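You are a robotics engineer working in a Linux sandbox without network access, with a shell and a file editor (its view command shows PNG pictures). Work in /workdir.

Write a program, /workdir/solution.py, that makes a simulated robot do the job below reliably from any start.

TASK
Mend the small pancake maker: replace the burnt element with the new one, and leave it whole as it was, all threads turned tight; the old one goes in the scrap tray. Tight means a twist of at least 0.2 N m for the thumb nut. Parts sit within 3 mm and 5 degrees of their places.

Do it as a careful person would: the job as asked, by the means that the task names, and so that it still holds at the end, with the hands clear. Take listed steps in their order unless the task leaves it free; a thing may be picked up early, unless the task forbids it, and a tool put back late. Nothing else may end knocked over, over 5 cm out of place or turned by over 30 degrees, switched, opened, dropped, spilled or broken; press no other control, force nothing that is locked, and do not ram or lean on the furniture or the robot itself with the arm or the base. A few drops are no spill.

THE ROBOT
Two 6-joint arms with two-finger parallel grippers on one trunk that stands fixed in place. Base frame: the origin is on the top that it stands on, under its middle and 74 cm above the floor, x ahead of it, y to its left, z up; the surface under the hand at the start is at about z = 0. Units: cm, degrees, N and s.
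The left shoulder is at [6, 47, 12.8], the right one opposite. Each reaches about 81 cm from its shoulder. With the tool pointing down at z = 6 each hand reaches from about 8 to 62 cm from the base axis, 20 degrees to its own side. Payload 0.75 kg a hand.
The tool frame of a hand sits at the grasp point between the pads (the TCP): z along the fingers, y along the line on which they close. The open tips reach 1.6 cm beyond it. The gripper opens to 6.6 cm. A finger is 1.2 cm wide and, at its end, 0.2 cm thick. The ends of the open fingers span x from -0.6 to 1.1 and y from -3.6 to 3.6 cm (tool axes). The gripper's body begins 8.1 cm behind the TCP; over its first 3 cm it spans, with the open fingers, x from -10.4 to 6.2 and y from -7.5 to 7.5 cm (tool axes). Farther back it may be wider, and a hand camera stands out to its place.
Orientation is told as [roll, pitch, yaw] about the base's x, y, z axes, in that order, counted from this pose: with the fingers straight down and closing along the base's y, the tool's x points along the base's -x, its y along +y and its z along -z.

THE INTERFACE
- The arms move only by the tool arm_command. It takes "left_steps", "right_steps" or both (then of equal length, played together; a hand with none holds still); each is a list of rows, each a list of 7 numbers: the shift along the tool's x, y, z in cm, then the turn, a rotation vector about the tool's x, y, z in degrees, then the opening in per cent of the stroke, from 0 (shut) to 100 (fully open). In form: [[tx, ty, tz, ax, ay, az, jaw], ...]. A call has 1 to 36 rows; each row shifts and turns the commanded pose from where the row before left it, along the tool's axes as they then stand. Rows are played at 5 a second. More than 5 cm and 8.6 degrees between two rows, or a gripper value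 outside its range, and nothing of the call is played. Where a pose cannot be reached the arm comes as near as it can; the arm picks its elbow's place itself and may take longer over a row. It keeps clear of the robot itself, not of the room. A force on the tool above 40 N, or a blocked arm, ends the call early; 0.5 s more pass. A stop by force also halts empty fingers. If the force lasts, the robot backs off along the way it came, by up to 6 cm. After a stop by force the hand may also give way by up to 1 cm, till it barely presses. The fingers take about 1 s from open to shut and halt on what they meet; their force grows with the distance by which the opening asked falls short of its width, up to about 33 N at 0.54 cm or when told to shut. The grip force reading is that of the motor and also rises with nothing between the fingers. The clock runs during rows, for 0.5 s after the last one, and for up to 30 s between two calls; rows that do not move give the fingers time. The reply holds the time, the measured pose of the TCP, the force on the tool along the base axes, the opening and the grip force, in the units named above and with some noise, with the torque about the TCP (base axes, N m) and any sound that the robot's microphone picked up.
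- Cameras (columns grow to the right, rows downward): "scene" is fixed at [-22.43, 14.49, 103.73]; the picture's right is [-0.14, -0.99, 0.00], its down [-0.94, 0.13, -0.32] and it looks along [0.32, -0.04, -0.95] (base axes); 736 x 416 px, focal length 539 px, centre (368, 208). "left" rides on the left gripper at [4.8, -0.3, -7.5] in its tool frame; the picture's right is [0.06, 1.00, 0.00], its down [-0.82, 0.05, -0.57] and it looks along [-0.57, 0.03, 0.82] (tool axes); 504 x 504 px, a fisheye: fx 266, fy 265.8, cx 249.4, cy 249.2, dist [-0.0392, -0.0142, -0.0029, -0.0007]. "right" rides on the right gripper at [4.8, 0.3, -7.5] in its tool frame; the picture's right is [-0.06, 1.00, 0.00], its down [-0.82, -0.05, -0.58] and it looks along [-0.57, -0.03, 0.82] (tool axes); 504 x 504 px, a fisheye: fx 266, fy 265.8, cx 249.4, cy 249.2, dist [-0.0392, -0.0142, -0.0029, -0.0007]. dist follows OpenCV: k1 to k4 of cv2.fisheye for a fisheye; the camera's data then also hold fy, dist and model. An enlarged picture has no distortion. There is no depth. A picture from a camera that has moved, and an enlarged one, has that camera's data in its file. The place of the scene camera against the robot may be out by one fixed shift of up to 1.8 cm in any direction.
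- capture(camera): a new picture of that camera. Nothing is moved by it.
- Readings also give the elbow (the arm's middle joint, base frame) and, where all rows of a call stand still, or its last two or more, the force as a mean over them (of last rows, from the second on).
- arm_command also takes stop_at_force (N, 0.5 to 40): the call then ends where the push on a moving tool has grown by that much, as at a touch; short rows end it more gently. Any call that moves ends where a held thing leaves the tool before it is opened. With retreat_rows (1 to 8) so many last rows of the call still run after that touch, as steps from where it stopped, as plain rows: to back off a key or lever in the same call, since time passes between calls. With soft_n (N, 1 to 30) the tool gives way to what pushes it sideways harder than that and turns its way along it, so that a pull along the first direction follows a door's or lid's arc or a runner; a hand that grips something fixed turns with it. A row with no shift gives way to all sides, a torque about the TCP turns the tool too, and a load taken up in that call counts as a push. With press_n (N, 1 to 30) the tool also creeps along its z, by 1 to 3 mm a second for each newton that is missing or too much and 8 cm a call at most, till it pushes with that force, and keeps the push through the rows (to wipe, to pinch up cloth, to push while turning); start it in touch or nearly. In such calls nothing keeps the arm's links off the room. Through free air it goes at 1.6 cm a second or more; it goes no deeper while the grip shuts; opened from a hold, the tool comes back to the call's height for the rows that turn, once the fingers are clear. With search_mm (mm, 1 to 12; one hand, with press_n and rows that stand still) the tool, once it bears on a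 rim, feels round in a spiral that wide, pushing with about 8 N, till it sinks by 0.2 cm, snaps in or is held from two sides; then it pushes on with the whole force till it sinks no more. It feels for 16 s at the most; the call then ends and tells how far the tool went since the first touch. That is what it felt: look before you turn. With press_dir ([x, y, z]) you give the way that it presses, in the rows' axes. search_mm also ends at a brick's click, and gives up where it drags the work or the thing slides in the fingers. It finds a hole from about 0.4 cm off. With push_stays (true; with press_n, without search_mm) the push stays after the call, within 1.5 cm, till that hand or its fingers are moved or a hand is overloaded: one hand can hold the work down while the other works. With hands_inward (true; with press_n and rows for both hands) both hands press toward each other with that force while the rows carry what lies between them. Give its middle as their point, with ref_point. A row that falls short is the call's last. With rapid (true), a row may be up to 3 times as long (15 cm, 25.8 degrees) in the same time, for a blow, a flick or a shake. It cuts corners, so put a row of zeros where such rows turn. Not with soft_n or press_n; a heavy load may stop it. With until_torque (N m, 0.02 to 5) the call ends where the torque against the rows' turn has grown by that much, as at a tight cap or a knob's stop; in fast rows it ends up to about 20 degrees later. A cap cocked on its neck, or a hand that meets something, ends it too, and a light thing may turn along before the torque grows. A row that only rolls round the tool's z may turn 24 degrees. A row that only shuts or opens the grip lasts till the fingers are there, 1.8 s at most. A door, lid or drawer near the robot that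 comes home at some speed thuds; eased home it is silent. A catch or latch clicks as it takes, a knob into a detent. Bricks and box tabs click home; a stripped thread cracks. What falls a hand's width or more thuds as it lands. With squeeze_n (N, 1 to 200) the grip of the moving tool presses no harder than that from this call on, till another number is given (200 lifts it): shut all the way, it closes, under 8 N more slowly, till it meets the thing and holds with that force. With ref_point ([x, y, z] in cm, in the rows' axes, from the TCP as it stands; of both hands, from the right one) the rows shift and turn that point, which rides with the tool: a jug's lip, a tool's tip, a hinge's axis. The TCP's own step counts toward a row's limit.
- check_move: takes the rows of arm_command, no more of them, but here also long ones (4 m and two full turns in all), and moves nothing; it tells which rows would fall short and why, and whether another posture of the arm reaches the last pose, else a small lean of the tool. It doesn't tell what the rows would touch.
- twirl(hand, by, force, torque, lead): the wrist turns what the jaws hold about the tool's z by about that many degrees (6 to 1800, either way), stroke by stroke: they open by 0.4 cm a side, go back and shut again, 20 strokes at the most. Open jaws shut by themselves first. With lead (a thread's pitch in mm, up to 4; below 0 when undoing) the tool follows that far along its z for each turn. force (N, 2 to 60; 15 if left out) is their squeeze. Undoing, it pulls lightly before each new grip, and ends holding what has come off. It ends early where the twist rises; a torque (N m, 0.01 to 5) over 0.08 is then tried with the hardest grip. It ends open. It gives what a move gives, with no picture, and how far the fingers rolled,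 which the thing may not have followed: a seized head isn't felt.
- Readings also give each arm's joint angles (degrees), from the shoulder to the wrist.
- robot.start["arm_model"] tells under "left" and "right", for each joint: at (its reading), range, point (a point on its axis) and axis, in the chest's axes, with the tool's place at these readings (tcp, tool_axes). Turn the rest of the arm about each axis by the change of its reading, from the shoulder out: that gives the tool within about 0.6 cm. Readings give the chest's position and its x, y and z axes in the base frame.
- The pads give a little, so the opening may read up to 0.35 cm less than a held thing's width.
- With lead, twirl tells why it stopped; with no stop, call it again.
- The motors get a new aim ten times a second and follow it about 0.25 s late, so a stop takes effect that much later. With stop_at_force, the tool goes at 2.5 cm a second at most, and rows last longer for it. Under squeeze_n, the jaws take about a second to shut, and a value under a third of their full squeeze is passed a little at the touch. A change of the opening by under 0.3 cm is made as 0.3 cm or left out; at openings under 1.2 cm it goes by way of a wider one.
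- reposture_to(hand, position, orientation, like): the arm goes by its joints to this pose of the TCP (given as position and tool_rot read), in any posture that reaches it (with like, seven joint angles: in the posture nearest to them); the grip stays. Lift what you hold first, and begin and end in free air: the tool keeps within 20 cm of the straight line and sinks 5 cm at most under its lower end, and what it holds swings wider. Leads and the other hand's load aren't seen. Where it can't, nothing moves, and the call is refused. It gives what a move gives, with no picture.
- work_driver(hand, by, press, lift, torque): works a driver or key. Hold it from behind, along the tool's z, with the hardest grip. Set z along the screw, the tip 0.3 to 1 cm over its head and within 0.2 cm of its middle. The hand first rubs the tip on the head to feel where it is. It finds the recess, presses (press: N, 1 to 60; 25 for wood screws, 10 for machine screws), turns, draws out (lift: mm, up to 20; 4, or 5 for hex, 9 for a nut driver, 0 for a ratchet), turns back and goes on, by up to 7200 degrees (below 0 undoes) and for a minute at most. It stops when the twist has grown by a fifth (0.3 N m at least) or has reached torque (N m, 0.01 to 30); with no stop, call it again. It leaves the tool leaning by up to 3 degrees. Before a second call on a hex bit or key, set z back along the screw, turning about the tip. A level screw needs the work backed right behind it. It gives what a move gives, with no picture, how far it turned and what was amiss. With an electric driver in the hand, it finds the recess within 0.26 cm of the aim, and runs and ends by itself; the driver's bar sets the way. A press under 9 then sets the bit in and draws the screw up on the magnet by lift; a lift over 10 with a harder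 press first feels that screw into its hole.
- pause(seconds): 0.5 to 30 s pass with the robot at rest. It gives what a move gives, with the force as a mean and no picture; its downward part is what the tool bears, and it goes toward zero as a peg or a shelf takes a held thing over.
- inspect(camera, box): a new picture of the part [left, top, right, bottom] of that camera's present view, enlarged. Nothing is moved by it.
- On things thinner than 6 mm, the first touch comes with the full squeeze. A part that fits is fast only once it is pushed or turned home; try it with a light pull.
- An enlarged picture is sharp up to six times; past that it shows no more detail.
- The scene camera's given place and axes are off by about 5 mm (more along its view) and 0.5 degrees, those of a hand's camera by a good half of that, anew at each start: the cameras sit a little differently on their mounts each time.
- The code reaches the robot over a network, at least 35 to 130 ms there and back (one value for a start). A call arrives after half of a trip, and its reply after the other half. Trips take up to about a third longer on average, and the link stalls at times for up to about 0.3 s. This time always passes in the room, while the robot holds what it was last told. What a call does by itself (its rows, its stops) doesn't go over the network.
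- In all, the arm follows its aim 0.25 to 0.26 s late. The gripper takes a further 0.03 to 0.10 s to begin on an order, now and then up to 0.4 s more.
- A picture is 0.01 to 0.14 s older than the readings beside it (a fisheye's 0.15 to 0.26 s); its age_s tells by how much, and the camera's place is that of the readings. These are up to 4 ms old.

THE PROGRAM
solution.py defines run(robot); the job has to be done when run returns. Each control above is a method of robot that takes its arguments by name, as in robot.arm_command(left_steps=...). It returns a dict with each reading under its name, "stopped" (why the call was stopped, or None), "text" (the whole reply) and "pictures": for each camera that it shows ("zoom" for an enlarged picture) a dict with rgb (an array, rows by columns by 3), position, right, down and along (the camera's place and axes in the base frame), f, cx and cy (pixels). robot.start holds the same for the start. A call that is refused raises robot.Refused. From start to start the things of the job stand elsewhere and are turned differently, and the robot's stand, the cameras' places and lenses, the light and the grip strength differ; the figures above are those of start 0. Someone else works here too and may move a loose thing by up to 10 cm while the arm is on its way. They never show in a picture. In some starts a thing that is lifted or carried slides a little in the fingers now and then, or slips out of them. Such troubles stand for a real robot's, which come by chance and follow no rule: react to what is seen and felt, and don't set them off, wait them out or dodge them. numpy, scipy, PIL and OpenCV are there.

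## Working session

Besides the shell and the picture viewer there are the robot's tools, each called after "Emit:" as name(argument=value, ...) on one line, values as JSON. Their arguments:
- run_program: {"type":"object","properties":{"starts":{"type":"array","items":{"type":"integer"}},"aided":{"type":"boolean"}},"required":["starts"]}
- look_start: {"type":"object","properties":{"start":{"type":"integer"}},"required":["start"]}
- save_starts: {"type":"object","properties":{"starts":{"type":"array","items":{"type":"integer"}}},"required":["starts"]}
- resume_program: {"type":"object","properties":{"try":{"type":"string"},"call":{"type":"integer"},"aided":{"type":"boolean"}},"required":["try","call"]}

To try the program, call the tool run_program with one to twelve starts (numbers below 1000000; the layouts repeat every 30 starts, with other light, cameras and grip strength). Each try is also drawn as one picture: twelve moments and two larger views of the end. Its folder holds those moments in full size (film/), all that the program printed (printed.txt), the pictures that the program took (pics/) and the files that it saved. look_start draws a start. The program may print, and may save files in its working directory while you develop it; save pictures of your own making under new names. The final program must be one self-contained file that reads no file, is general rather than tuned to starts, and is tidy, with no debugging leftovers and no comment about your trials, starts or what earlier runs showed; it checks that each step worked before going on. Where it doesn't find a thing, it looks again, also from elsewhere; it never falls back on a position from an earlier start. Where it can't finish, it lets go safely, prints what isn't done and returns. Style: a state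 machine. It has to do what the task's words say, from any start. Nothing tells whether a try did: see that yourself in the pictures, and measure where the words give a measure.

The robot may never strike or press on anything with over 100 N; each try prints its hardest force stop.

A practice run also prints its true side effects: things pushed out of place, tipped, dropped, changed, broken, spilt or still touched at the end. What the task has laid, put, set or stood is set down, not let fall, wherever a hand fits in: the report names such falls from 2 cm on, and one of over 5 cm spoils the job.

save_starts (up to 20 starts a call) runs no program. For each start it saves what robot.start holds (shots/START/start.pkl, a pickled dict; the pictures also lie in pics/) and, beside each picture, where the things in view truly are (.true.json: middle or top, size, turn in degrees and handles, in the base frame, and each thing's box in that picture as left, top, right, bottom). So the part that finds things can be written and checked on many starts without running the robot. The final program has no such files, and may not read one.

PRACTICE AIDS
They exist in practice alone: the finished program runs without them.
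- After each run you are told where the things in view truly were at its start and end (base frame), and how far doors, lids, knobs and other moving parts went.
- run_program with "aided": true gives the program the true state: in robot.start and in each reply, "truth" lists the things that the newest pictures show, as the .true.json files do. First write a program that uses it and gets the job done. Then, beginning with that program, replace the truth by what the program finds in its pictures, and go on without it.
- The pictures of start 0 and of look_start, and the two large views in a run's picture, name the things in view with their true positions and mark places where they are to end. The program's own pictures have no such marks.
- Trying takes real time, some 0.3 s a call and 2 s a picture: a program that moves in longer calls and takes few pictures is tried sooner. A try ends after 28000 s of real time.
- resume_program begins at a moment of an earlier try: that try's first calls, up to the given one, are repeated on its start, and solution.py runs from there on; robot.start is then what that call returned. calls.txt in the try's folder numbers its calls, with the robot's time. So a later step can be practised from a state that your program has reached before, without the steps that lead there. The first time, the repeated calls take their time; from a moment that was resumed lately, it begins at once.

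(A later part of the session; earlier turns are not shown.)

```bash
cd /workdir; cat src/p2*.py src/p3*.py
```

```text
# ---------------------------------------------------------------- the parts
# Each is modelled where it sits in the whole maker: z from the table, studs along y, the front panel toward -x.

SIDE = {"left": 1, "right": -1}
STUD_Y, STUD_TOP, RIM, PLATE_TOP = 10.4, 5.8, 4.48, 4.9
HANDLE_Y, HANDLE_BOTTOM = 14.4, 3.3
SOCKET_TOP, PIN_TIP, RING_Z = 2.7, 1.5, 4.07
NUT_HEIGHT, NUT_WIDTH, BLOCK_WIDTH, HANDLE_WIDTH = 2.2, 2.55, 4.2, 2.4
TRAY_FLOOR = 0.4

HOUSING = [Drum("red", 0, 0, 8.6, (1.35, RIM), bore=7.78), Drum("", 0, 0, 7.78, (0, 1.35)),
           Box("dark", -8.9, 0, (1.4, 6.0), (1.45, 3.9), 0.3), Box("dark", 8.8, 0, (0.9, 2.8), (0.8, 3.0), 0.1),
           *[Box("red", 0, side * 10.0, (3.0, 3.3), (2.8, RIM), 0.05) for side in (1, -1)]]
STUDS = [Drum("grey", 0, side * STUD_Y, 0.3, (RIM, STUD_TOP), step=0.3) for side in (1, -1)]
SOCKET = [Box("", 0, 0, (2.8, 4.6), (1.35, SOCKET_TOP)),
          *[Drum("dark", 0, side * 1.2, 0.29, (SOCKET_TOP - 0.3, SOCKET_TOP + 0.02)) for side in (1, -1)]]
LID = [Drum("dark", 0, 0, 8.6, (RIM, PLATE_TOP)), Strap("dark", (2.8, 27.4), (RIM, PLATE_TOP), [(0, STUD_Y), (0, -STUD_Y)], 0.39),
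       *[Box("dark", 0, side * HANDLE_Y, (4.4, HANDLE_WIDTH), (HANDLE_BOTTOM, 5.13), 0.35) for side in (1, -1)]]


def knob(y, seat):
    top = seat + NUT_HEIGHT
    return [Drum("pale", 0, y, 1.24, (seat + 0.55, top), step=0.25), Drum("dark", 0, y, 0.31, (top - 0.3, top + 0.02))]


def lying(block_height, tip=(0, 0, 0)):
    """An element's pose with the middle of its block at some height over the origin, tipped by a turn."""
    return frame((0, 0, block_height), turn(tip)) @ frame((0, 0, -3.6))


def element(name, tube_look, tube_radius, block_look, blob_look):
    leg = np.array([[1.1, 1.2, RING_Z], [4.64, 1.2, RING_Z], [5.09, 1.75, RING_Z]])
    path = np.r_[leg, arc(0, 0, RING_Z, 5.6, 25.5, 334.5), leg[::-1] * [1, -1, 1]]
    solids = [Tube(tube_look, path, tube_radius), Box(block_look, 0, 0, (2.2, BLOCK_WIDTH), (2.75, 4.42), 0.22, 0.2)]
    rests = [ON_ITS_PINS, lying(2.6)] + [lying(2.3, (angle * x, angle * y, 0)) for angle in (10, 20)
                                         for x, y in ((1, 0), (-1, 0), (0, 1), (0, -1))]
    return Part(name, solids, (0, 0, 3.6), (blob_look, 1.2, 2.6), rests, (2, 2, 1, 12, 12, 15), 70)


ON_ITS_PINS = lying(1.98, (0, 22, 0))
PLATE_RESTS = [frame((0, 0, -HANDLE_BOTTOM)), np.eye(4)] + [frame((0, 0, 3), turn((tip, 0, 0))) @ frame((0, 0, -RIM)) for tip in (9, -9)]
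MAKER = Part("the maker", HOUSING + LID + knob(STUD_Y, PLATE_TOP) + knob(-STUD_Y, PLATE_TOP), (0, 0, RIM),
             ("dark", 8.0, PLATE_TOP), least=90)
LIDDED = Part("the maker", HOUSING + LID + STUDS, (0, 0, RIM), ("dark", 8.0, PLATE_TOP), least=60)
BASE = Part("the open maker", HOUSING + STUDS + SOCKET, (0, 0, RIM), ("grey", 7.0, 3.0), least=60)
PLATE = Part("the plate", LID, (0, 0, RIM), ("dark", 8.0, 3.0), PLATE_RESTS, (2, 2, 1, 6, 3, 6), 40)
NUT = Part("a thumb nut", knob(0, 0), (0, 0, 1.4), ("pale", 1.1, 1.8), slack=(2, 2, 0.3, 2, 2, 0.01), least=22)
OLD = element("the burnt element", "dark", 0.34, "brown", "brown")
NEW = element("the new element", "grey", 0.28, "grey", "pale")
TRAY = Part("the scrap tray", [Box("yellow", 0, 0, (15.8, 16.8), (0, 3.6), 0.5, 0.6)], (0, 0, 2), ("yellow", 7.5, 2.0))


# ---------------------------------------------------------------- the arms

DOWN = np.diag([-1.0, 1.0, -1.0])
STROKE = 6.6
JOINTS = [0, 1, 3, 4, 5, 6]
JOINT_PLAY = np.array([0.15, 0.66, 0.45, 0.15, 0.18, 0.25])
ELBOW_LIMIT = 50.0


class Setback(Exception):
    """A step did not work out; it is taken up again from a fresh look."""


def pointing_down(x, y, z, yaw=0.0, pitch=0.0):
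    return frame((x, y, z), turn((0, 0, yaw)) @ turn((0, pitch, 0)) @ DOWN)


def backed_off(tool, distance):
    return tool @ frame((0, 0, -distance))


def raised(pose, height):
    """The pose, lifted to a height if it is below it."""
    return shifted(pose, max(0.0, height - pose[2, 3]) * UP)


class Arm:
    """One arm: its kinematics, its calibration and what it last read."""

    def __init__(self, hand, start):
        model = start["arm_model"][hand]
        chest = frame(start["chest position"], np.transpose(start["chest axes"]))
        self.hand = hand
        self.zero = np.array(model["at"], float)[JOINTS]
        self.limits = np.array(model["range"], float)[JOINTS]
        self.points = apply(chest, np.array(model["point"])[JOINTS])
        self.axes = unit(np.array(model["axis"])[JOINTS] @ chest[:3, :3].T)
        left, _, right = np.linalg.svd(np.transpose(model["tool_axes"]))
        self.home = chest @ frame(model["tcp"], left @ right)
        self.shoulder = self.points[1]
        self.upper_arm = length(self.points[2] - self.shoulder)
        self.span = self.upper_arm + length(self.points[4] - self.points[2])
        self.offsets, self.shift = np.zeros(6), np.zeros(3)
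        self.play, self.jaw = np.zeros(6), 100.0
        self.update(start)
        self.camera = self.given_camera = inverse(self.read_pose) @ camera_pose(start["pictures"][hand])
        self.table_colour = View(start["pictures"][hand], np.eye(4)).table_colour

    def update(self, reply):
        axes = Rotation.from_euler("xyz", reply[self.hand + "_tool_rot"], degrees=True).as_matrix() @ DOWN
        self.read_pose = frame(reply[self.hand + "_position"], axes)
        self.joints = self.inverse_kinematics(self.read_pose, np.array(reply[self.hand + "_joint angles"])[JOINTS])
        self.opening = reply[self.hand + "_opening"]
        self.force = np.array(reply[self.hand + "_ft_force"])
        self.moment = np.array(reply[self.hand + "_moment"])

    def chain(self, joints):
        """The tool's pose at these joint angles, and a point on each joint's axis with its direction."""
        axes, shift, points, directions = np.eye(3), np.zeros(3), [], []
        for point, axis, angle in zip(self.points, self.axes, joints - self.zero):
            points.append(axes @ point + shift)
            directions.append(axes @ axis)
            axes = axes @ turn(axis * angle)
            shift = points[-1] - axes @ point
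        return frame(shift, axes) @ self.home, np.array(points), np.array(directions)

    def inverse_kinematics(self, goal, joints):
        joints = np.array(joints, float)
        for _ in range(30):
            pose, points, directions = self.chain(joints)
            miss = np.r_[goal[:3, 3] - pose[:3, 3], cv2.Rodrigues(goal[:3, :3] @ pose[:3, :3].T)[0].ravel()]
            if np.abs(miss).max() < 1e-4:
                break
            slopes = np.vstack([np.cross(directions, pose[:3, 3] - points).T, directions.T])
            step = np.degrees(np.linalg.lstsq(slopes, miss, rcond=None)[0])
            joints += step * min(1.0, 25 / np.abs(step).max())
        return joints

    def pose_at(self, joints):
        """Where the tool truly is when the joints read so."""
        return shifted(self.chain(joints + self.offsets)[0], self.shift)

    @property
    def pose(self):
        return self.pose_at(self.joints)

    def wrist(self, tool):
        return (tool @ inverse(self.home) @ np.r_[self.points[4], 1])[:3]

    def stretch(self, tool):
        """By how much the arm is short of being straight at a pose."""
        return self.span - length(self.wrist(tool) - self.shoulder)

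    def rough_joints(self, tool):
        """Joint angles with the shoulder's swivel and the wrist's roll about right for a pose."""
        swivel = wrap(heading(self.wrist(tool) - self.shoulder) - heading(self.points[4] - self.shoulder))
        roll = self.zero[5] + (yaw_of(tool) - yaw_of(self.home) - swivel) * np.sign(self.axes[5, 2])
        return np.r_[self.zero[0] + swivel * self.axes[0, 2], self.zero[1:5], wrap(roll)]

    def joints_for(self, tool):
        """The readings at which the tool truly has this pose, with the elbow up."""
        joints = self.inverse_kinematics(shifted(tool, -self.shift), self.rough_joints(tool)) - self.offsets
        return np.r_[joints[:5], wrap(joints[5])]

    def elbow_out(self, tool):
        """How far the elbow stands out sideways beyond the space over the robot's own base."""
        line = self.wrist(tool) - self.shoulder
        along = (length(line) ** 2 + self.upper_arm ** 2 - (self.span - self.upper_arm) ** 2) / (2 * length(line))
        across = math.sqrt(max(0.0, self.upper_arm ** 2 - along ** 2))
        elbow = self.shoulder + along * unit(line) + across * unit(UP - unit(line) * unit(line)[2])
        return abs(elbow[1]) - ELBOW_LIMIT

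    def eased(self, tool):
        """A pose near to this one, in free air, at which the arm is neither folded back nor straight."""
        outward = unit((tool[:3, 3] - self.shoulder) * [1, 1, 0])
        while self.stretch(tool) < 1.5:
            tool = shifted(tool, -0.5 * outward)
        while self.elbow_out(tool) > 0:
            tool = shifted(tool, 0.5 * outward)
        return tool

    def strain(self, tool):
        """A cost for working at a pose: the arm nearly straight or folded, or the wrist near its stop."""
        radius, above = length((tool[:3, 3] - self.shoulder)[:2]), shifted(tool, 3 * UP)
        return (10 * max(0.0, 3.0 - self.stretch(above)) ** 2 + 0.1 * max(0.0, 22 - radius) ** 2
                + 0.3 * max(0.0, self.elbow_out(above) + 2) ** 2
                + 0.2 * max(0.0, abs(self.rough_joints(tool)[5]) - 150) ** 2 + 0.002 * (180 - tilt_of(tool)) ** 2)

    def between(self, start, end):
        """Poses that the tool passes on its way from one pose to another."""
        first, last = self.joints_for(start), self.joints_for(end)
        return np.array([frame(start[:3, 3] + share * (end - start)[:3, 3], self.pose_at(first + share * (last - first))[:3, :3])
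                         for share in np.linspace(0, 1, 13)])

    def path(self, waypoints, pace):
        """Commanded poses along straight lines through the waypoints, making up for the joints' play."""
        poses, joints, play = [self.chain(self.joints + self.play)[0]], self.joints, self.play
        for waypoint in waypoints:
            goal = self.joints_for(waypoint)
            first, last = self.chain(joints)[0], self.chain(goal)[0]
            almost = frame(0.9 * last[:3, 3] + 0.1 * first[:3, 3], self.chain(0.9 * goal + 0.1 * joints)[0][:3, :3])
            arriving = 10 * (goal - self.inverse_kinematics(almost, goal))
            next_play = np.where(np.abs(arriving) > 0.04, np.sign(arriving) * JOINT_PLAY, play)
            start, end = joints + play, goal + next_play
            origin, target = poses[-1][:3, 3], self.chain(end)[0][:3, 3]
            sweep = [self.chain(start + (end - start) * share)[0][:3, :3] for share in np.linspace(0, 1, 7)]
            angle = 6 * max(length(turn_of(a.T @ b)) for a, b in zip(sweep, sweep[1:]))
            count = max(1, math.ceil(length(target - origin) / pace), math.ceil(angle / min(8.0, 3 * pace + 1.5)))
            for share in np.arange(1, count + 1) / count:
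                poses.append(frame(origin + (target - origin) * share, self.chain(start + (end - start) * share)[0][:3, :3]))
            joints, play = goal, next_play
        return poses, joints, play

    def holds(self, width):
        return self.jaw == 0 and width - 0.75 < self.opening < width + 0.45


class Shot:
    """A hand camera picture with the arm's state when it was taken."""

    def __init__(self, arm, picture):
        self.arm, self.picture, self.opening = arm, picture, arm.opening
        self.joints = arm.inverse_kinematics(camera_pose(picture) @ inverse(arm.given_camera), arm.joints)

    def view(self):
        tool = self.arm.pose_at(self.joints)
        view = View(self.picture, tool @ self.arm.camera, self.arm.table_colour)
        view.tool = tool
        view.blank_gripper(tool, self.opening)
        return view


class Rig:
    """The robot's two arms and their cameras."""

    def __init__(self, robot):
        self.robot = robot
        self.arms = {hand: Arm(hand, robot.start) for hand in HANDS}

    def call(self, control, **arguments):
        reply = getattr(self.robot, control)(**arguments)
        for arm in self.arms.values():
            arm.update(reply)
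        return reply

    def shoot(self, hand):
        return Shot(self.arms[hand], self.robot.capture(camera=hand)["pictures"][hand])

    def look(self, hand):
        return self.shoot(hand).view()

    def play(self, rows, **options):
        """Plays rows of any number for one hand or both; gives the reason if they were stopped."""
        count = max(len(own) for own in rows.values())
        rows = {hand: own + [[0.0] * 6 + own[-1][6:]] * (count - len(own)) for hand, own in rows.items()}
        for first in range(0, count, 36):
            steps = {hand + "_steps": [[float(value) for value in row] for row in own[first:first + 36]]
                     for hand, own in rows.items()}
            reply = self.call("arm_command", **steps, **options)
            stopped = reply["stopped"] or ("out of reach" if "out of reach" in reply["text"] else None)
            if stopped:
                break
        for hand, own in rows.items():
            self.arms[hand].jaw = own[-1][6]
        return stopped

    def go(self, goals, pace=4.0, rest=1, opening=None, **options):
        """Moves hands to poses, or through lists of poses; gives the reason if the move was stopped."""
        rows, plans = {}, {}
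        for hand, goal in goals.items():
            arm = self.arms[hand]
            jaw = arm.jaw if opening is None else min(100.0, 100 * opening / STROKE)
            poses, joints, play = arm.path(goal if isinstance(goal, list) else [goal], pace)
            steps = [inverse(a) @ b for a, b in zip(poses, poses[1:])]
            rows[hand] = [[*step[:3, 3], *turn_of(step[:3, :3]), jaw] for step in steps] + [[0.0] * 6 + [jaw]] * rest
            plans[hand] = (arm.joints, joints + play, play)
        stopped = self.play(rows, **options)
        for hand, (before, command, play) in plans.items():
            arm = self.arms[hand]
            lag = np.clip(command - arm.joints, -JOINT_PLAY, JOINT_PLAY)
            arm.play = np.zeros(6) if stopped else np.where(np.abs(arm.joints - before) > 0.25, play, lag)
        return stopped

    def move(self, goals, pace=4.0, **options):
        """A move through free air."""
        stopped = self.go(goals, pace, **options)
        if stopped:
            raise Setback("a move was stopped: " + stopped)

    def miss(self, hand, goal):
        """How far a hand is from a pose, in cm; a degree counts as a millimetre."""
        difference = inverse(goal) @ self.arms[hand].pose
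        return max(length(difference[:3, 3]), 0.1 * length(turn_of(difference[:3, :3])))

    def settle(self, goals, within=0.08, tries=4, pace=1.5, **options):
        """Moves hands to poses and corrects them until they are there."""
        for _ in range(tries):
            self.move(goals, pace, **options)
            goals = {hand: goal for hand, goal in goals.items() if self.miss(hand, goal) > within}
            if not goals:
                break

    def grip(self, hands, opening, **options):
        self.play({hand: [[0.0] * 6 + [min(100.0, 100 * opening / STROKE)]] * 2 for hand in hands}, **options)

    def calibrate_camera(self, shots):
        """Finds where a hand's camera truly sits, from how it sees the open fingers."""
        arm = shots[0].arm
        views = [View(shot.picture, arm.given_camera, arm.table_colour) for shot in shots]
        found = fit(views, OpenFingers(STROKE), np.eye(4), WIDE[1:])
        if found.share > 0.4:
            arm.camera = inverse(found.pose) @ arm.given_camera

    def calibrate_arms(self, sightings, guess):
        """Finds the joints' offsets from shots of one part that stands on the table; gives that part's pose."""
        floor = np.diag(np.array([0.04] * 3 + [0.15] * 3) ** 2)
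        seen = [(shot, inverse(shot.arm.pose_at(shot.joints)) @ found.pose @ frame(MAKER.middle),
                 np.linalg.cholesky(np.linalg.inv(np.linalg.inv(found.information) + floor)).T)
                for shot, found in sightings]
        spread = np.r_[np.tile([2.0] * 6 + [0.3] * 3, 2), 100, 100, 100]

        def misses(values):
            for arm, own in zip(self.arms.values(), values[:18].reshape(2, 9)):
                arm.offsets, arm.shift = own[:6].copy(), own[6:].copy()
            standing = flat(guess[0, 3] + values[18], guess[1, 3] + values[19], MAKER.middle[2], yaw_of(guess) + values[20])
            gaps = [(inverse(shot.arm.pose_at(shot.joints) @ relative) @ standing, weight) for shot, relative, weight in seen]
            return np.concatenate([weight @ np.r_[gap[:3, 3], turn_of(gap[:3, :3])] for gap, weight in gaps] + [values / spread])

        values = least_squares(misses, np.zeros(21), loss="soft_l1", f_scale=2.0).x
        misses(values)
        return flat(guess[0, 3] + values[18], guess[1, 3] + values[19], 0, yaw_of(guess) + values[20])
```

```bash
cd /workdir; cat src/p4*.py src/p5*.py
```

```text
# ---------------------------------------------------------------- the room

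BODY_HEIGHT = 10.0
GRIPPER_BODY = np.array([[5.5, 0, -9, 2.5], [0, 6, -9.5, 2.2], [0, -6, -9.5, 2.2], [-8.5, 0, -10, 2.2], [0, 0, -10, 4]])
PLATE_AREA = np.array([[0, 0, 0, 8.6]] + [[x, side * y, 0, 1.7] for side in (1, -1)
                                          for x, y in ((0, 10), (0, 12), (-1, HANDLE_Y), (1, HANDLE_Y))])
MAKER_AREA = np.r_[PLATE_AREA, [[-8, 2, 0, 2], [-8, -2, 0, 2], [8, 0, 0, 1.8]]]
ELEMENT_AREA = np.array([[0, 0, 3.6, 6.0]])
NUT_AREA = np.array([[0, 0, 0, 2.6]])
TRAY_AREA = np.array([[x, y, 0, 3.5] for x in (-5.2, 0, 5.2) for y in (-5.6, 0, 5.6)])


def discs(area, poses):
    """The discs (x, y, radius) that an area of balls covers on the table, at a pose or at each of many."""
    middles = area[:, :3] @ np.swapaxes(poses[..., :2, :3], -1, -2) + poses[..., None, :2, 3]
    return np.concatenate([middles, np.broadcast_to(area[:, 3:], middles.shape[:-1] + (1,))], axis=-1)


def gap_between(own, others):
    distance = np.linalg.norm(own[..., None, :2] - others[:, :2], axis=-1)
    return (distance - own[..., None, 2] - others[:, 2]).min(axis=(-1, -2))


class Room:
    """What the pictures have shown to be free: the table's top, and the air over the low things."""

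    def __init__(self, views, low):
        table = self.seen_free(views, 0.0, ["table"])
        air = self.seen_free(views, BODY_HEIGHT, ["table", "yellow", "card"]) | table | low
        self.table, self.air = self.distances(table), self.distances(air)

    @staticmethod
    def seen_free(views, height, looks):
        free = np.zeros(GRID.shape[:2], np.uint8)
        for view in views:
            layers = [view.from_above(look, height) for look in looks]
            shown = (sum(values for values, _ in layers) > 0.6) & layers[0][1]
            free |= cv2.morphologyEx(shown.astype(np.uint8), cv2.MORPH_OPEN, np.ones((5, 5), np.uint8))
        return cv2.morphologyEx(free, cv2.MORPH_CLOSE, np.ones((3, 3), np.uint8))

    @staticmethod
    def distances(free):
        """For each cell the distance to the nearest one that is not free; negative inside those."""
        free[[0, -1]] = free[:, [0, -1]] = 0
        return GRID_STEP * (cv2.distanceTransform(free, cv2.DIST_L2, 5) - cv2.distanceTransform(1 - free, cv2.DIST_L2, 5))

    @staticmethod
    def gap(distances, own):
        cells = np.clip(np.round((own[..., :2] - GRID[0, 0]) / GRID_STEP).astype(int), 0, np.array(GRID.shape[:2]) - 1)
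        return (distances[cells[..., 0], cells[..., 1]] - own[..., 2]).min(axis=-1)

    def space(self, area, poses, taken):
        """How much room is left round an area set on the table, where the discs in taken are not free either."""
        own = discs(area, poses)
        return np.minimum(self.gap(self.table, own), gap_between(own, taken))

    def crowding(self, area, poses):
        """A cost for coming near to tall things."""
        return np.maximum(0.0, 1.5 - self.gap(self.air, discs(area, poses))) ** 2


# ---------------------------------------------------------------- handling things

TRAVEL_HEIGHT = 11.0
LOOKOUTS = [(14, 17, 20), (24, 6, 22), (14, 6, 22), (30, 22, 22), (24, 40, 22), (-2, 20, 22)]


class Thing:
    """A loose part: where it was last seen and, while it is held, how it sits in the hand."""

    def __init__(self, part, width, area, pose=None):
        self.part, self.width, self.area, self.pose = part, width, area, pose
        self.hand = self.grip = None


def best_of(fits):
    return max((found for found in fits if found and found.good), key=lambda found: found.merit, default=None)


def other(hand):
    return HANDS[hand == "left"]


class Handler(Rig):
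    """Moves the hands about the table, and finds, takes up and sets down things."""

    def __init__(self, robot):
        super().__init__(robot)
        self.room = None
        self.loads = {}

    def rest(self, hand):
        return self.arms[hand].eased(pointing_down(19, 27 * SIDE[hand], 16, -45 * SIDE[hand]))

    def way(self, hand, start, goal, height, area=GRIPPER_BODY):
        """Waypoints up to a height, across and down, keeping as clear of tall things as can be; and their cost."""
        arm = self.arms[hand]
        first, last = arm.eased(raised(start, height)), arm.eased(raised(goal, height))
        if self.room is None:
            return [first, last, goal], 0.0
        middle = (first[:3, 3] + last[:3, 3]) / 2
        detours = [[], [frame(first[:3, 3], last[:3, :3])], [frame(last[:3, 3], first[:3, :3])]]
        detours += [[frame(middle + 6 * turn((0, 0, side))[0], end[:3, :3])] for side in range(0, 360, 90) for end in (first, last)]
        unavoidable, ways = self.room.crowding(area, np.array([first, last])).max(), []
        for detour in detours:
            across = [first, *map(arm.eased, detour), last]
            passed = np.concatenate([arm.between(a, b) for a, b in zip(across, across[1:])])
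            cost = self.room.crowding(area, passed).max() + 3 * max(0, *[arm.elbow_out(pose) for pose in passed[::2]]) ** 2
            ways.append((across + [goal], cost + 0.3 * len(detour)))
            if cost < unavoidable + 0.3:
                break
        return min(ways, key=lambda way: way[1])

    def travel(self, goals, height=TRAVEL_HEIGHT, pace=4.0, **options):
        """Takes hands, with what they hold, over the low things to poses."""
        routes = {}
        for hand, goal in goals.items():
            load, area = self.loads.get(hand), GRIPPER_BODY
            if load:
                area = np.r_[area, np.column_stack([apply(load.grip, load.area[:, :3]), load.area[:, 3]])]
            if self.miss(hand, goal) > 2.0:
                routes[hand] = self.way(hand, self.arms[hand].pose, goal, height, area)[0]
            else:
                routes[hand] = [goal]
        self.move(routes, pace, **options)

    def locate(self, part, last=None, region=True):
        """Looks for a part, first from over its last place and then from all over the table."""
        lookouts = [(hand, pointing_down(x, y * SIDE[hand], z, 0, 25)) for x, y, z in LOOKOUTS for hand in HANDS[::-1]]
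        if last is not None:
            lookouts.sort(key=lambda lookout: length((lookout[1] - last)[:2, 3]))
        for hand, lookout in lookouts:
            if hand not in self.loads:
                idle = {} if other(hand) in self.loads else {other(hand): self.rest(other(hand))}
                self.travel({hand: self.arms[hand].eased(lookout), **idle}, rest=2, opening=STROKE)
                found = search(self.look(hand), part, region)
                if found:
                    return found.pose
        raise Setback(part.name + " is not to be seen")

    def take(self, things, **options):
        """Shuts the hands on things, and checks that each is held."""
        self.grip(things, 0, **options)
        for hand, thing in things.items():
            arm = self.arms[hand]
            if not arm.holds(thing.width):
                raise Setback(f"the fingers did not close on {thing.part.name} as they should")
            thing.hand, thing.grip = hand, inverse(arm.pose) @ thing.pose
            self.loads[hand] = thing

    def let_go(self, hands):
        self.play({hand: [[0.0] * 6 + [100 * min(STROKE, self.arms[hand].opening + 1.4) / STROKE]] * 2 for hand in hands})
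        for hand in list(hands):
            self.drop_from_books(hand)

    def drop_from_books(self, hand):
        thing = self.loads.pop(hand, None)
        if thing:
            thing.pose, thing.hand = self.arms[hand].pose @ thing.grip, None

    def check_hold(self, hand, slack, others=(), view=None):
        """Sees how the held thing now sits in the fingers."""
        thing = self.loads[hand]
        view = view or self.look(hand)
        found = fit([view], thing.part, view.tool @ thing.grip, NEAR, slack, others)
        if not found.good:
            found = fit([view], thing.part, view.tool @ thing.grip, WIDE, 3 * np.array(slack), others)
        if not self.arms[hand].holds(thing.width):
            raise Setback(thing.part.name + " has slipped out")
        if found.good:
            thing.grip = inverse(view.tool) @ found.pose
        return view

    def tool_for(self, hand, pose):
        """Where a hand must be for the thing that it holds to have a pose."""
        return pose @ inverse(self.loads[hand].grip)

    def back_off(self, hands, distance=4.0):
        self.move({hand: self.arms[hand].eased(backed_off(self.arms[hand].pose, distance)) for hand in hands}, 3.0, rest=0)
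```

```bash
cd /workdir; cat src/p6*.py
```

```text
# ---------------------------------------------------------------- the job

SURVEY_POSES = [(-4, 13, 18, 30), (0, 14, 12, 75), (3, 11, 12, -20)]
UNCALIBRATED = (2, 2, 1, 4, 4, 6)
ON_THE_SPOT = (0.5, 0.5, 0.25, 0.7, 0.7, 1.5)
NUT_GRASP = pointing_down(0, 0, 2.4)
NUT_OPENING = 3.7
UNDO_ANGLE = 2320.0
PITCH = 0.1
PLATE_GRASP = pointing_down(2.75, HANDLE_Y, HANDLE_BOTTOM + 1.65, 0, 6)
PLATE_CARRY = 9.0
ELEMENT_GRASPS = [frame((0, 0, 3.7), turn((0, -lean, 0))) @ flat(0, 0, 0, flip) @ pointing_down(0.35, 0, 1.1)
                  for flip in (0, 180) for lean in (0, 11, 22)]
IN_HAND = (0.4, 0.2, 0.4, 2, 5, 2)
RELAY_COST = 12.0
SETBACKS_PER_STATE, SETBACKS_IN_ALL = 6, 20


def seat(hand):
    """Where a hand's nut sits on the maker."""
    return frame((0, SIDE[hand] * STUD_Y, PLATE_TOP))


def upright(pose):
    """The pose stood flat on the table."""
    return flat(*pose[:2, 3], 0, yaw_of(pose))


def facing(pose):
    """Of the two poses of a part that is nearly the same when turned half round, the one that faces the robot."""
    return pose if abs(yaw_of(pose)) <= 90 else pose @ flat(0, 0, 0, 180)


class Job(Handler):
    """The state machine: each state is a method that does one step, checks it and names the next."""

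    def __init__(self, robot):
        super().__init__(robot)
        self.first_shots = [Shot(arm, robot.start["pictures"][hand]) for hand, arm in self.arms.items()]
        self.maker = self.tray = self.relay = self.plate_place = None
        self.socket_turn = np.eye(4)
        self.nuts = {hand: Thing(NUT, NUT_WIDTH, NUT_AREA) for hand in HANDS}
        self.plate = Thing(PLATE, HANDLE_WIDTH, PLATE_AREA)
        self.old, self.new = (Thing(part, BLOCK_WIDTH, ELEMENT_AREA) for part in (OLD, NEW))
        self.threaded = {hand: UNDO_ANGLE for hand in HANDS}
        self.nut_places = {}

    def run(self, state="survey"):
        setbacks = []
        while state:
            try:
                state = self.step(state)
            except (Setback, self.robot.Refused) as trouble:
                print(f"{state}: {trouble}")
                setbacks.append(state)
                if setbacks.count(state) >= SETBACKS_PER_STATE or len(setbacks) >= SETBACKS_IN_ALL:
                    return
                self.recover()

    def step(self, state):
        return getattr(self, state)()

    def recover(self):
        for hand, arm in self.arms.items():
            if hand in self.loads and not arm.holds(self.loads[hand].width):
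                self.drop_from_books(hand)
        empty = [hand for hand in HANDS if hand not in self.loads]
        if empty:
            self.let_go(empty)
            self.go({hand: self.arms[hand].eased(raised(self.arms[hand].pose, TRAVEL_HEIGHT)) for hand in empty}, 2.0)

    # ------------------------------------------------------------ looking round

    def survey(self):
        """Finds the maker, and learns from it where the hands and their cameras truly are."""
        scenes = [self.robot.start["pictures"]["scene"]]

        def shoot_from(goals):
            self.move({hand: self.arms[hand].eased(goal) for hand, goal in goals.items()}, 4.5, rest=2, opening=STROKE)
            scenes.append(self.robot.capture(camera="scene")["pictures"]["scene"])
            return [self.shoot(hand) for hand in HANDS]

        shots = shoot_from({hand: pointing_down(14, 17 * SIDE[hand], 20, 0, 25) for hand in HANDS})
        found = best_of(search(shot.view(), MAKER, slack=UNCALIBRATED) for shot in shots)
        maker = facing(upright(found.pose if found else self.locate(MAKER)))
        for x, y, z, yaw in SURVEY_POSES:
            shots += shoot_from({hand: maker @ pointing_down(x, y * SIDE[hand], z, -yaw * SIDE[hand]) for hand in HANDS})
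        for arm in self.arms.values():
            self.calibrate_camera([shot for shot in shots if shot.arm is arm])
        for reaches in (WIDE, NEAR):
            fits = [fit([shot.view()], MAKER, maker, reaches, UNCALIBRATED) for shot in shots]
            sightings = [(shot, found) for shot, found in zip(shots, fits) if found.good]
            if len({shot.arm for shot, _ in sightings}) < 2:
                raise Setback("the maker is not seen well enough")
            maker = self.calibrate_arms(sightings, maker)
        if min(sum(shot.arm is arm for shot, _ in sightings) for arm in self.arms.values()) < 3:
            raise Setback("the maker is not seen well enough")
        self.maker = maker
        views = [shot.view() for shot in shots[:4] + self.first_shots]
        scenes = [View(scene, camera_pose(scene)) for scene in scenes]
        found = best_of(search(scene, MAKER, around(maker, 4), (2, 2, 0.1, 0.1, 0.1, 2)) for scene in scenes[:2])
        for scene in scenes:
            scene.pose = shifted(scene.pose, (maker - found.pose)[:3, 3] if found else 0)
        self.room = Room(views + scenes + [shot.view() for shot in shots[4:]], around(maker, 10.5))
        elsewhere = ~around(maker, 14)
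        for thing, part in ((None, TRAY), (self.new, NEW)):
            found = best_of(search(view, part, elsewhere) for view in views[1::2])
            pose = found.pose if found else self.locate(part, region=elsewhere)
            if thing:
                thing.pose = pose
            else:
                self.tray = upright(pose)
        return "plan_places"

    def taken(self, without=None):
        """The discs of the table that the known things stand on."""
        things = [thing for thing in (self.plate, self.old, self.new, *self.nuts.values())
                  if thing is not without and thing.pose is not None and not thing.hand]
        return np.vstack([discs(MAKER_AREA, self.maker), discs(TRAY_AREA, self.tray)]
                         + [discs(thing.area, thing.pose) for thing in things])

    def effort(self, hand, tool):
        return self.arms[hand].strain(tool) + self.room.crowding(GRIPPER_BODY, tool)

    def plan_places(self):
        """Chooses free places on the table for the plate and the nuts, leaving one for passing an element on."""
        self.old.pose = self.maker
        taken = self.taken()
        passing = self.plan_move(self.old, self.tray_places())[2]
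        if length((passing - self.tray)[:2, 3]) > 3:
            taken = np.r_[taken, discs(ELEMENT_AREA + [0, 0, 0, 1], passing)]
        start = self.maker @ PLATE_GRASP
        places = np.array([flat(x, y, -HANDLE_BOTTOM, yaw_of(self.maker) + yaw) for x, y in GRID[::3, ::3].reshape(-1, 2)
                           for yaw in range(-120, 121, 15) if y > -5])
        costs = 4 * np.maximum(0, 2.0 - self.room.space(PLATE_AREA, places, taken)) ** 2
        costs += 0.03 * np.linalg.norm((places @ frame((0, -HANDLE_Y, 0)) - self.maker @ frame((0, -HANDLE_Y, 0)))[:, :2, 3], axis=1)
        costs += 0.03 * np.linalg.norm((places @ PLATE_GRASP - start)[:, :2, 3], axis=1)
        near = np.argsort(costs)[:1500]
        costs[near] += [self.effort("left", place @ PLATE_GRASP) for place in places[near]]
        near = near[np.argsort(costs[near])[:12]]
        area = np.column_stack([apply(inverse(PLATE_GRASP), PLATE_AREA[:, :3]), PLATE_AREA[:, 3]])
        costs[near] += [self.way("left", start, place @ PLATE_GRASP, TRAVEL_HEIGHT, area)[1] for place in places[near]]
        self.plate_place = places[near[costs[near].argmin()]]
        print("plate place", P6(self.plate_place), costs[near], "passing", P6(passing))
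        taken = np.r_[taken, discs(PLATE_AREA, self.plate_place), discs(NUT_AREA, self.plate_place @ PLATE_GRASP)]
        for hand in HANDS:
            stud = self.maker @ seat(hand)
            places = np.array([flat(x, y) for x, y in GRID[around(stud, 16)][::2] if SIDE[hand] * (y - stud[1, 3]) > -1])
            costs = 4 * np.maximum(0, 1.2 - self.room.space(NUT_AREA, places, taken)) ** 2
            costs += 0.2 * np.linalg.norm((places - stud)[:, :2, 3], axis=1)
            near = np.argsort(costs)[:150]
            costs[near] += [self.effort(hand, place @ NUT_GRASP) for place in places[near]]
            self.nut_places[hand] = places[near[costs[near].argmin()]]
            print("nut place", P6(self.nut_places[hand]), costs[near].min())
        return "undo_nuts"

    def see_maker(self, view, part, others=()):
        """The maker's pose as one hand's camera has it."""
        found = fit([view], part, self.maker, NEAR, ON_THE_SPOT, others)
        if not found.good:
            found = best_of([fit([view], part, self.maker, WIDE, others=others), search(view, part, around(self.maker, 14))])
        if not found:
            self.maker = facing(upright(self.locate(part, self.maker)))
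            raise Setback("the maker was not where it had been")
        moved = length((found.pose - self.maker)[:2, 3])
        self.maker = facing(upright(found.pose))
        if moved > 1.5:
            raise Setback("the maker has moved")
        return facing(found.pose)

    # ------------------------------------------------------------ the nuts

    def roll_range(self, hands):
        """The yaws between which these hands can roll side by side."""
        ends = [sorted(yaw_of(arm.pose @ frame(axes=DOWN)) + (limit - arm.joints[5]) * np.sign(arm.axes[5, 2])
                       for limit in (-168, 168)) for arm in map(self.arms.get, hands)]
        return max(-120, *[low for low, _ in ends]), min(120, *[high for _, high in ends])

    def roll_rows(self, angle, opening):
        """Rows that roll a hand anticlockwise, seen from above."""
        count = max(1, math.ceil(abs(angle) / 23.5))
        return [[0, 0, 0, 0, 0, -angle / count, 100 * opening / STROKE]] * count

    def come_over_nuts(self, hands):
        """Brings the open hands over the nuts on the maker, and sees where these are."""
        idle = {hand: self.rest(hand) for hand in HANDS if hand not in hands}
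        self.travel({hand: backed_off(self.maker @ seat(hand) @ NUT_GRASP, 3.3) for hand in hands} | idle, rest=2, opening=STROKE)
        for hand in hands:
            view = self.look(hand)
            maker = self.see_maker(view, MAKER)
            rise = PITCH * (UNDO_ANGLE - self.threaded[hand]) / 360
            found = fit([view], NUT, shifted(maker @ seat(hand), rise * UP), CLOSE, (0.3, 0.3, 0.05, 0.5, 0.5, 0.01))
            if not found.good:
                raise Setback("a nut is not seen on its stud")
            self.nuts[hand].pose = found.pose

    def undo_nuts(self):
        """Unscrews the nuts, stroke by stroke, and lifts those that have come free."""
        hands = [hand for hand in HANDS if self.threaded[hand] > 0]
        self.come_over_nuts(hands)
        low, high = self.roll_range(hands)
        grasps = {hand: self.nuts[hand].pose @ flat(0, 0, 0, low - yaw_of(self.nuts[hand].pose)) @ NUT_GRASP for hand in hands}
        self.settle({hand: backed_off(grasp, 2.2) for hand, grasp in grasps.items()}, pace=3.0, opening=NUT_OPENING + 0.5)
        self.settle(grasps, opening=NUT_OPENING)
        left_to_turn = min(self.threaded[hand] for hand in hands)
        angle = (left_to_turn - 1) % (high - low) + 1
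        while True:
            self.take({hand: self.nuts[hand] for hand in hands}, squeeze_n=200)
            rows = self.roll_rows(angle, 0)
            left_to_turn -= angle
            if left_to_turn > 1:
                jaw = 100 * NUT_OPENING / STROKE
                rows += [[0] * 6 + [jaw], [0, 0, -PITCH * angle / 360, 0, 0, 0, jaw]] + self.roll_rows(-angle, NUT_OPENING)
            stopped = self.play({hand: rows for hand in hands})
            for hand in hands:
                self.threaded[hand] = max(1.0, self.threaded[hand] - angle)
            if stopped:
                raise Setback("a stroke was stopped: " + stopped)
            if left_to_turn <= 1:
                break
            angle = high - low
        for hand in hands:
            start = self.arms[hand].pose
            if self.go({hand: shifted(start, 1.0 * UP)}, 0.35, stop_at_force=8):
                self.go({hand: start}, 0.5)
                self.let_go([hand])
                self.threaded[hand] = 180.0
            else:
                self.threaded[hand] = 0.0
        return "park_nuts"

    def park_nuts(self):
        """Stands the nuts that are in the hands on the table."""
        hands = [hand for hand in HANDS if hand in self.loads]
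        empty = [hand for hand in HANDS if hand not in self.loads]
        if empty:
            self.back_off(empty)
        if hands:
            self.move({hand: pointing_down(*self.arms[hand].pose[:2, 3], 9.3) for hand in hands}, 3.0, rest=2)
            for hand in hands:
                self.check_hold(hand, (0.2, 0.2, 0.2, 3, 3, 0.01))
            self.travel({hand: self.nut_places[hand] @ backed_off(NUT_GRASP, 0.8) for hand in hands}, 9.3, 3.0)
            self.move({hand: shifted(self.arms[hand].pose, -((self.arms[hand].pose @ self.nuts[hand].grip)[2, 3] + 0.05) * UP)
                       for hand in hands}, 0.5)
            self.let_go(hands)
            self.back_off(hands)
        return "undo_nuts" if any(self.threaded.values()) else "take_plate_off"

    # ------------------------------------------------------------ the plate

    def find_again(self, hand, thing, others=()):
        """Sees a thing from the hand that is about to take it; it is a setback if it is not about where it was."""
        view, last = self.look(hand), thing.pose
        found = fit([view], thing.part, last, NEAR, others=others)
        if not found.good or found.share < 0.72:
            found = best_of([found, fit([view], thing.part, last, WIDE, others=others), search(view, thing.part, around(last, 14))])
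        thing.pose = found.pose if found else self.locate(thing.part, last)
        change = inverse(last) @ thing.pose
        if not found or length(apply(change, thing.part.middle) - thing.part.middle) > 2.0 or length(turn_of(change[:3, :3])) > 15:
            raise Setback(thing.part.name + " is not where it was")
        return view

    def take_plate(self):
        """Takes the plate by a corner of its left handle."""
        self.travel({"left": backed_off(self.plate.pose @ PLATE_GRASP, 5.0), "right": self.rest("right")}, rest=2, opening=STROKE)
        self.find_again("left", self.plate, [(BASE, self.maker)])
        grasp = self.plate.pose @ PLATE_GRASP
        self.settle({"left": backed_off(grasp, 2.3)}, opening=HANDLE_WIDTH + 1.4)
        self.settle({"left": grasp}, pace=0.8)
        self.take({"left": self.plate}, squeeze_n=200)

    def take_plate_off(self):
        """Lifts the plate off the studs and lays it aside."""
        if self.plate.pose is None:
            self.plate.pose = self.maker
        if not self.plate.hand:
            self.take_plate()
        arm = self.arms["left"]
        for k in range(8):
            self.move({"left": shifted(arm.pose, 0.7 * UP)}, 0.7); tr("plate", "maker")
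        self.check_hold("left", (0.3, 0.2, 0.3, 5, 3, 1), [(BASE, self.maker)])
        goal = self.tool_for("left", shifted(self.plate_place, 1.2 * UP))
        self.travel({"left": goal}, arm.pose[2, 3], 2.5, rest=2)
        self.check_hold("left", (0.3, 0.2, 0.3, 2, 2, 1)); tr("plate")
        self.move({"left": shifted(self.plate_place @ PLATE_GRASP, -0.05 * UP)}, 0.5); tr("plate")
        self.let_go(["left"])
        self.back_off(["left"])
        return "scrap_old"

    # ------------------------------------------------------------ the elements

    def fetch_element(self, thing, goals):
        """Has an element in a hand, clear of where it lay; gives that hand and the place to take the element to."""
        hand, grasp, place = self.plan_move(thing, goals)
        if not thing.hand:
            arm, others = self.arms[hand], [(BASE, self.maker)]
            hover = arm.eased(backed_off(thing.pose @ grasp, 6.0))
            self.travel({hand: hover, other(hand): self.rest(other(hand))}, rest=2, opening=STROKE)
            view = self.find_again(hand, thing, others)
            self.settle({hand: backed_off(thing.pose @ grasp, 2.8)}, 0.15, opening=BLOCK_WIDTH + 1.4, rest=2)
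            found = fit([view, self.look(hand)], thing.part, thing.pose, CLOSE, others=others)
            if not found.good:
                raise Setback(thing.part.name + " is not where it was")
            thing.pose = found.pose
            self.settle({hand: thing.pose @ grasp}, pace=1.0)
            self.take({hand: thing}, squeeze_n=200)
            self.move({hand: [shifted(arm.pose, 1.6 * UP), arm.eased(shifted(arm.pose, 3.0 * UP))]}, 0.6, rest=2)
        self.check_hold(hand, IN_HAND, [(BASE, self.maker)])
        return hand, place

    def lay_element(self, hand, place):
        """Sets the element in a hand down on its pins."""
        self.travel({hand: self.tool_for(hand, shifted(place, 1.0 * UP))}, 10.0, 3.0, rest=2)
        self.check_hold(hand, IN_HAND)
        self.move({hand: self.tool_for(hand, shifted(place, -0.1 * UP))}, 0.5)
        self.let_go([hand])
        self.back_off([hand])

    def scrap_old(self):
        """Pulls the burnt element and brings it to the tray, by way of the table if one hand can't reach both."""
        hand, place = self.fetch_element(self.old, self.tray_places())
        self.lay_element(hand, place)
        return "fit_new" if length((place - self.tray)[:2, 3]) < 3 else "scrap_old"

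    def fit_new(self):
        """Brings the new element to the maker, by way of the table if one hand can't reach both."""
        hand, place = self.fetch_element(self.new, [self.maker @ self.socket_turn])
        if length((place - self.maker)[:2, 3]) < 3:
            return "plug_in"
        self.lay_element(hand, place)
        return "fit_new"

    def tray_places(self):
        return [self.tray @ flat(0, 0, TRAY_FLOOR, yaw) @ ON_ITS_PINS for yaw in range(0, 360, 30)]

    def plan_move(self, thing, goals):
        """The hand, the grasp and the place for an element's next move: to a goal, or to where the other hand can take it on."""
        def efforts(hand, poses, grasps=ELEMENT_GRASPS):
            return np.array([[self.effort(hand, pose @ grasp) for grasp in grasps] for pose in poses])

        spots = np.array([flat(x, y) for x, y in GRID[::2, ::2].reshape(-1, 2)
                          if all(length(arm.shoulder[:2] - (x, y)) < 62 for arm in self.arms.values())])
        cramp = 4 * np.maximum(0, 2.0 - self.room.space(ELEMENT_AREA, spots, self.taken(thing))) ** 2
        roomy = np.argsort(cramp + 0.02 * np.abs(spots[:, 1, 3]))[:30]
        stops = [spot @ flat(0, 0, 0, yaw) @ ON_ITS_PINS for spot in spots[roomy] for yaw in range(0, 360, 45)]
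        plans = []
        for hand in [thing.hand] if thing.hand else HANDS:
            grasps = [inverse(thing.grip)] if thing.hand else ELEMENT_GRASPS
            taking = 0 if thing.hand else efforts(hand, [thing.pose])
            handing_on = (efforts(other(hand), stops) + efforts(other(hand), goals).min(axis=0)).min(axis=1)
            extra = np.r_[np.zeros(len(goals)), RELAY_COST + handing_on + np.repeat(cramp[roomy], 8)]
            costs = taking + efforts(hand, goals + stops, grasps) + extra[:, None]
            place, grasp = np.unravel_index(costs.argmin(), costs.shape)
            plans.append((costs.min(), hand, grasps[grasp], (goals + stops)[place]))
        print("plans", [(round(p[0], 1), p[1], P6(p[3])) for p in plans])
        return min(plans, key=lambda plan: plan[0])[1:]


def run(robot):
    Job(robot).run()
```

View /workdir/start0/pics/000_scene.png

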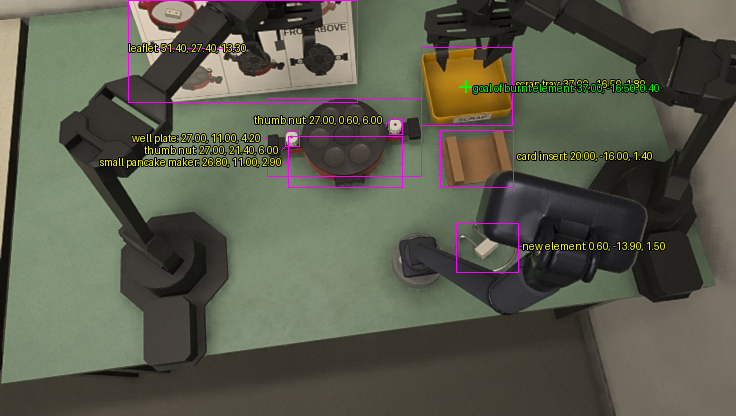

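```bash
cd /workdir; ls runs; ls runs/017_start18 runs/017_start18/fits | head -60; cut -c1-230 runs/017_start18/printed.txt | tail -50; ls /tmp/*.py
```

```text
002_start1
004_start6
005_start6
006_start18
007_start18
008_start18
009_start18
010_start18
011_start18
012_start18
013_start18
014_start18
015_start18
016_start18
017_start18
runs/017_start18:
calls.txt
ck_293_plug_in.pkl
ck_352_put_plate_on.pkl
film
film.png
fits
pics
printed.txt
solution.py

runs/017_start18/fits:
295_001_NEW.jpg
295_002_NEW.jpg
295_003_BASE.jpg
301_004_NEW.jpg
301_005_NEW.jpg
301_006_BASE.jpg
304_007_NEW.jpg
304_008_NEW.jpg
304_009_BASE.jpg
322_010_NEW.jpg
322_011_NEW.jpg
326_012_BASE.jpg
326_013_NEW.jpg
rel [-0.    0.04  1.38  0.24 -0.11  0.13]
      TRUE new element [26.9, 11.5, 4.3] yaw -88.0 tilt 1 
      TRUE small pancake maker [26.9, 11.5, 2.9] yaw -88.0 tilt 0 
   (304) fit NEW: [26.92 11.83  1.52  0.51  0.04  0.94] mid [26.92 11.8   5.12] share 0.48 n 85 BAD
   (304) fit NEW: [26.91 11.84  1.52  0.84  0.24  1.46] mid [26.92 11.79  5.12] share 0.44 n 78 BAD
   (304) fit BASE: [26.95 11.77  0.01  0.06  0.36  0.98] mid [26.97 11.76  4.49] share 0.69 n 93
rel [ 0.01  0.02  1.5   0.03 -0.2  -0.36]
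      TRUE new element [26.9, 11.5, 4.4] yaw -89.0 tilt 0 
      TRUE small pancake maker [26.9, 11.5, 2.9] yaw -88.0 tilt 0 
0 [ 0.07 -0.03  1.51 -0.15 -0.3  -0.34] [ 0.8 -3.6 -1. ]
1 [ 0.12 -0.11  1.51 -0.45 -0.4  -0.39] [ 1.4 -2.4 -0.8]
2 [ 0.1  -0.13  1.42 -0.55 -0.41 -0.4 ] [ 1.5 -2.7 -0.8]
      TRUE new element [27.0, 11.4, 4.3] yaw -89.0 tilt 0 
3 [ 0.08 -0.11  1.3  -0.64 -0.41 -0.4 ] [ 0.7 -2.1 -1.1]
4 [ 0.11 -0.2   1.26 -0.93 -0.52 -0.45] [ 0.7 -1.5 -0.2]
5 [ 0.1  -0.22  1.17 -1.12 -0.62 -0.38] [ 0.8 -1.2  0.4]
      TRUE new element [27.0, 11.4, 4.0] yaw -89.0 tilt 1 
6 [ 0.09 -0.26  1.13 -1.22 -0.62 -0.29] [-1.2 -0.1  7.7]
7 [ 0.08 -0.25  1.12 -1.12 -0.72 -0.47] [-2.   1.6 13.1]
8 [ 0.1  -0.23  1.12 -1.22 -0.82 -0.38] [-3.3  4.2 16. ]
      TRUE new element [27.0, 11.3, 4.0] yaw -89.0 tilt 1 
9 [ 0.11 -0.22  1.12 -1.32 -0.83 -0.5 ] [-4.9  7.  18.7]
10 [ 0.12 -0.23  1.1  -1.41 -0.93 -0.51] [-6.1  8.1 22.6]
11 [ 0.17 -0.25  1.04 -1.51 -1.14 -0.62] [-7.5  8.8 23. ]
      TRUE new element [27.0, 11.3, 4.0] yaw -89.0 tilt 2 
   (322) fit NEW: [26.96 11.62  1.12 -0.47  1.15  0.34] mid [27.03 11.65  4.72] share 0.49 n 84 BAD
   (322) fit NEW: [26.95 11.63  1.12 -0.15  1.26  0.56] mid [27.03 11.64  4.72] share 0.47 n 81 BAD
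      TRUE new element [26.8, 11.5, 3.1] yaw -89.0 tilt 0 
      TRUE small pancake maker [26.9, 11.5, 2.9] yaw -88.0 tilt 0 
   (326) fit BASE: [26.83 11.7   0.14 -0.11  0.53  1.01] mid [26.87 11.71  4.62] share 0.76 n 139
   (326) fit NEW: [26.77 11.72  0.3   0.3   0.39  0.39] mid [26.79 11.71  3.9 ] share 0.45 n 100 BAD
seated [-0.06  0.02  0.16  0.41 -0.14 -0.62]
      332 left [13.92  0.14  2.03  0.2   0.04 -0.09] F [ 0.1 -2.9 -2. ] M [ 0.04 -0.04 -0.03] o 4.03
      333 left [13.93  0.1   2.04  0.1   0.04 -0.09] F [ 1.3 -3.2 -0.7] M [ 0.12 -0.03 -0.02] o 4.03
      334 left [13.95  0.06  2.04  0.    0.04 -0.09] F [-0.1 -2.2 -0.1] M [ 0.07 -0.01 -0.05] o 4.03
      335 left [13.96 -0.02  2.   -0.29 -0.07 -0.08] F [ 1.  -2.9  1.9] M [0.1  0.01 0.  ] o 4.03
      336 left [13.96 -0.02  2.   -0.39 -0.07 -0.08] F [ 1.1 -2.3  3.4] M [0.22 0.05 0.  ] o 4.03
      337 left [13.96 -0.03  2.   -0.49 -0.07 -0.08] F [ 0.9 -0.2  6.9] M [ 0.32  0.08 -0.02] o 4.06
      338 left [13.96 -0.04  2.01 -0.49 -0.07 -0.08] F [ 0.1 -1.4  8.4] M [ 0.39  0.07 -0.02] o 4.06
      339 left [13.96 -0.05  2.01 -0.59 -0.07 -0.08] F [-0.9  1.6 10.8] M [0.43 0.09 0.  ] o 4.09
      344 right [13.98 -2.    2.17 -0.1   0.01 -0.29] F [ 0.9  3.1 -0.4] M [-0.04 -0.01  0.02] o 4.0
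      345 right [13.98 -1.99  2.12  0.1  -0.   -0.29] F [-0.2  2.7  0.3] M [-0.1  -0.04  0.03] o 4.0
      346 right [13.96 -1.94  2.1   0.2  -0.01 -0.29] F [1.1 3.  0. ] M [-0.09 -0.04  0.03] o 4.0
      347 right [13.96 -1.92  2.09  0.3  -0.01 -0.29] F [ 0.7  2.3 -0.5] M [-0.1   0.01  0.02] o 4.0
      348 right [13.99 -1.86  2.06  0.5  -0.12 -0.39] F [ 0.4  1.5 -0.3] M [-0.1  -0.01  0.03] o 4.0
      349 right [13.99 -1.84  2.    0.69 -0.13 -0.4 ] F [0.4 1.2 0.1] M [-0.1   0.03  0.  ] o 4.0
      350 right [14.   -1.79  1.98  0.79 -0.14 -0.4 ] F [0.6 1.2 2. ] M [-0.06 -0.02  0.02] o 4.0
      351 right [13.98 -1.77  1.96  0.89 -0.14 -0.4 ] F [ 0.7 -0.1  0.4] M [-0.13  0.    0.  ] o 4.0
== put_plate_on at call 352 t 484
END call 352 t 483.8 real 84
/tmp/a.py
/tmp/f1.py
/tmp/f2.py
/tmp/f3.py
/tmp/f4.py
/tmp/f5.py
/tmp/f6.py
/tmp/f7.py
/tmp/t.py
```

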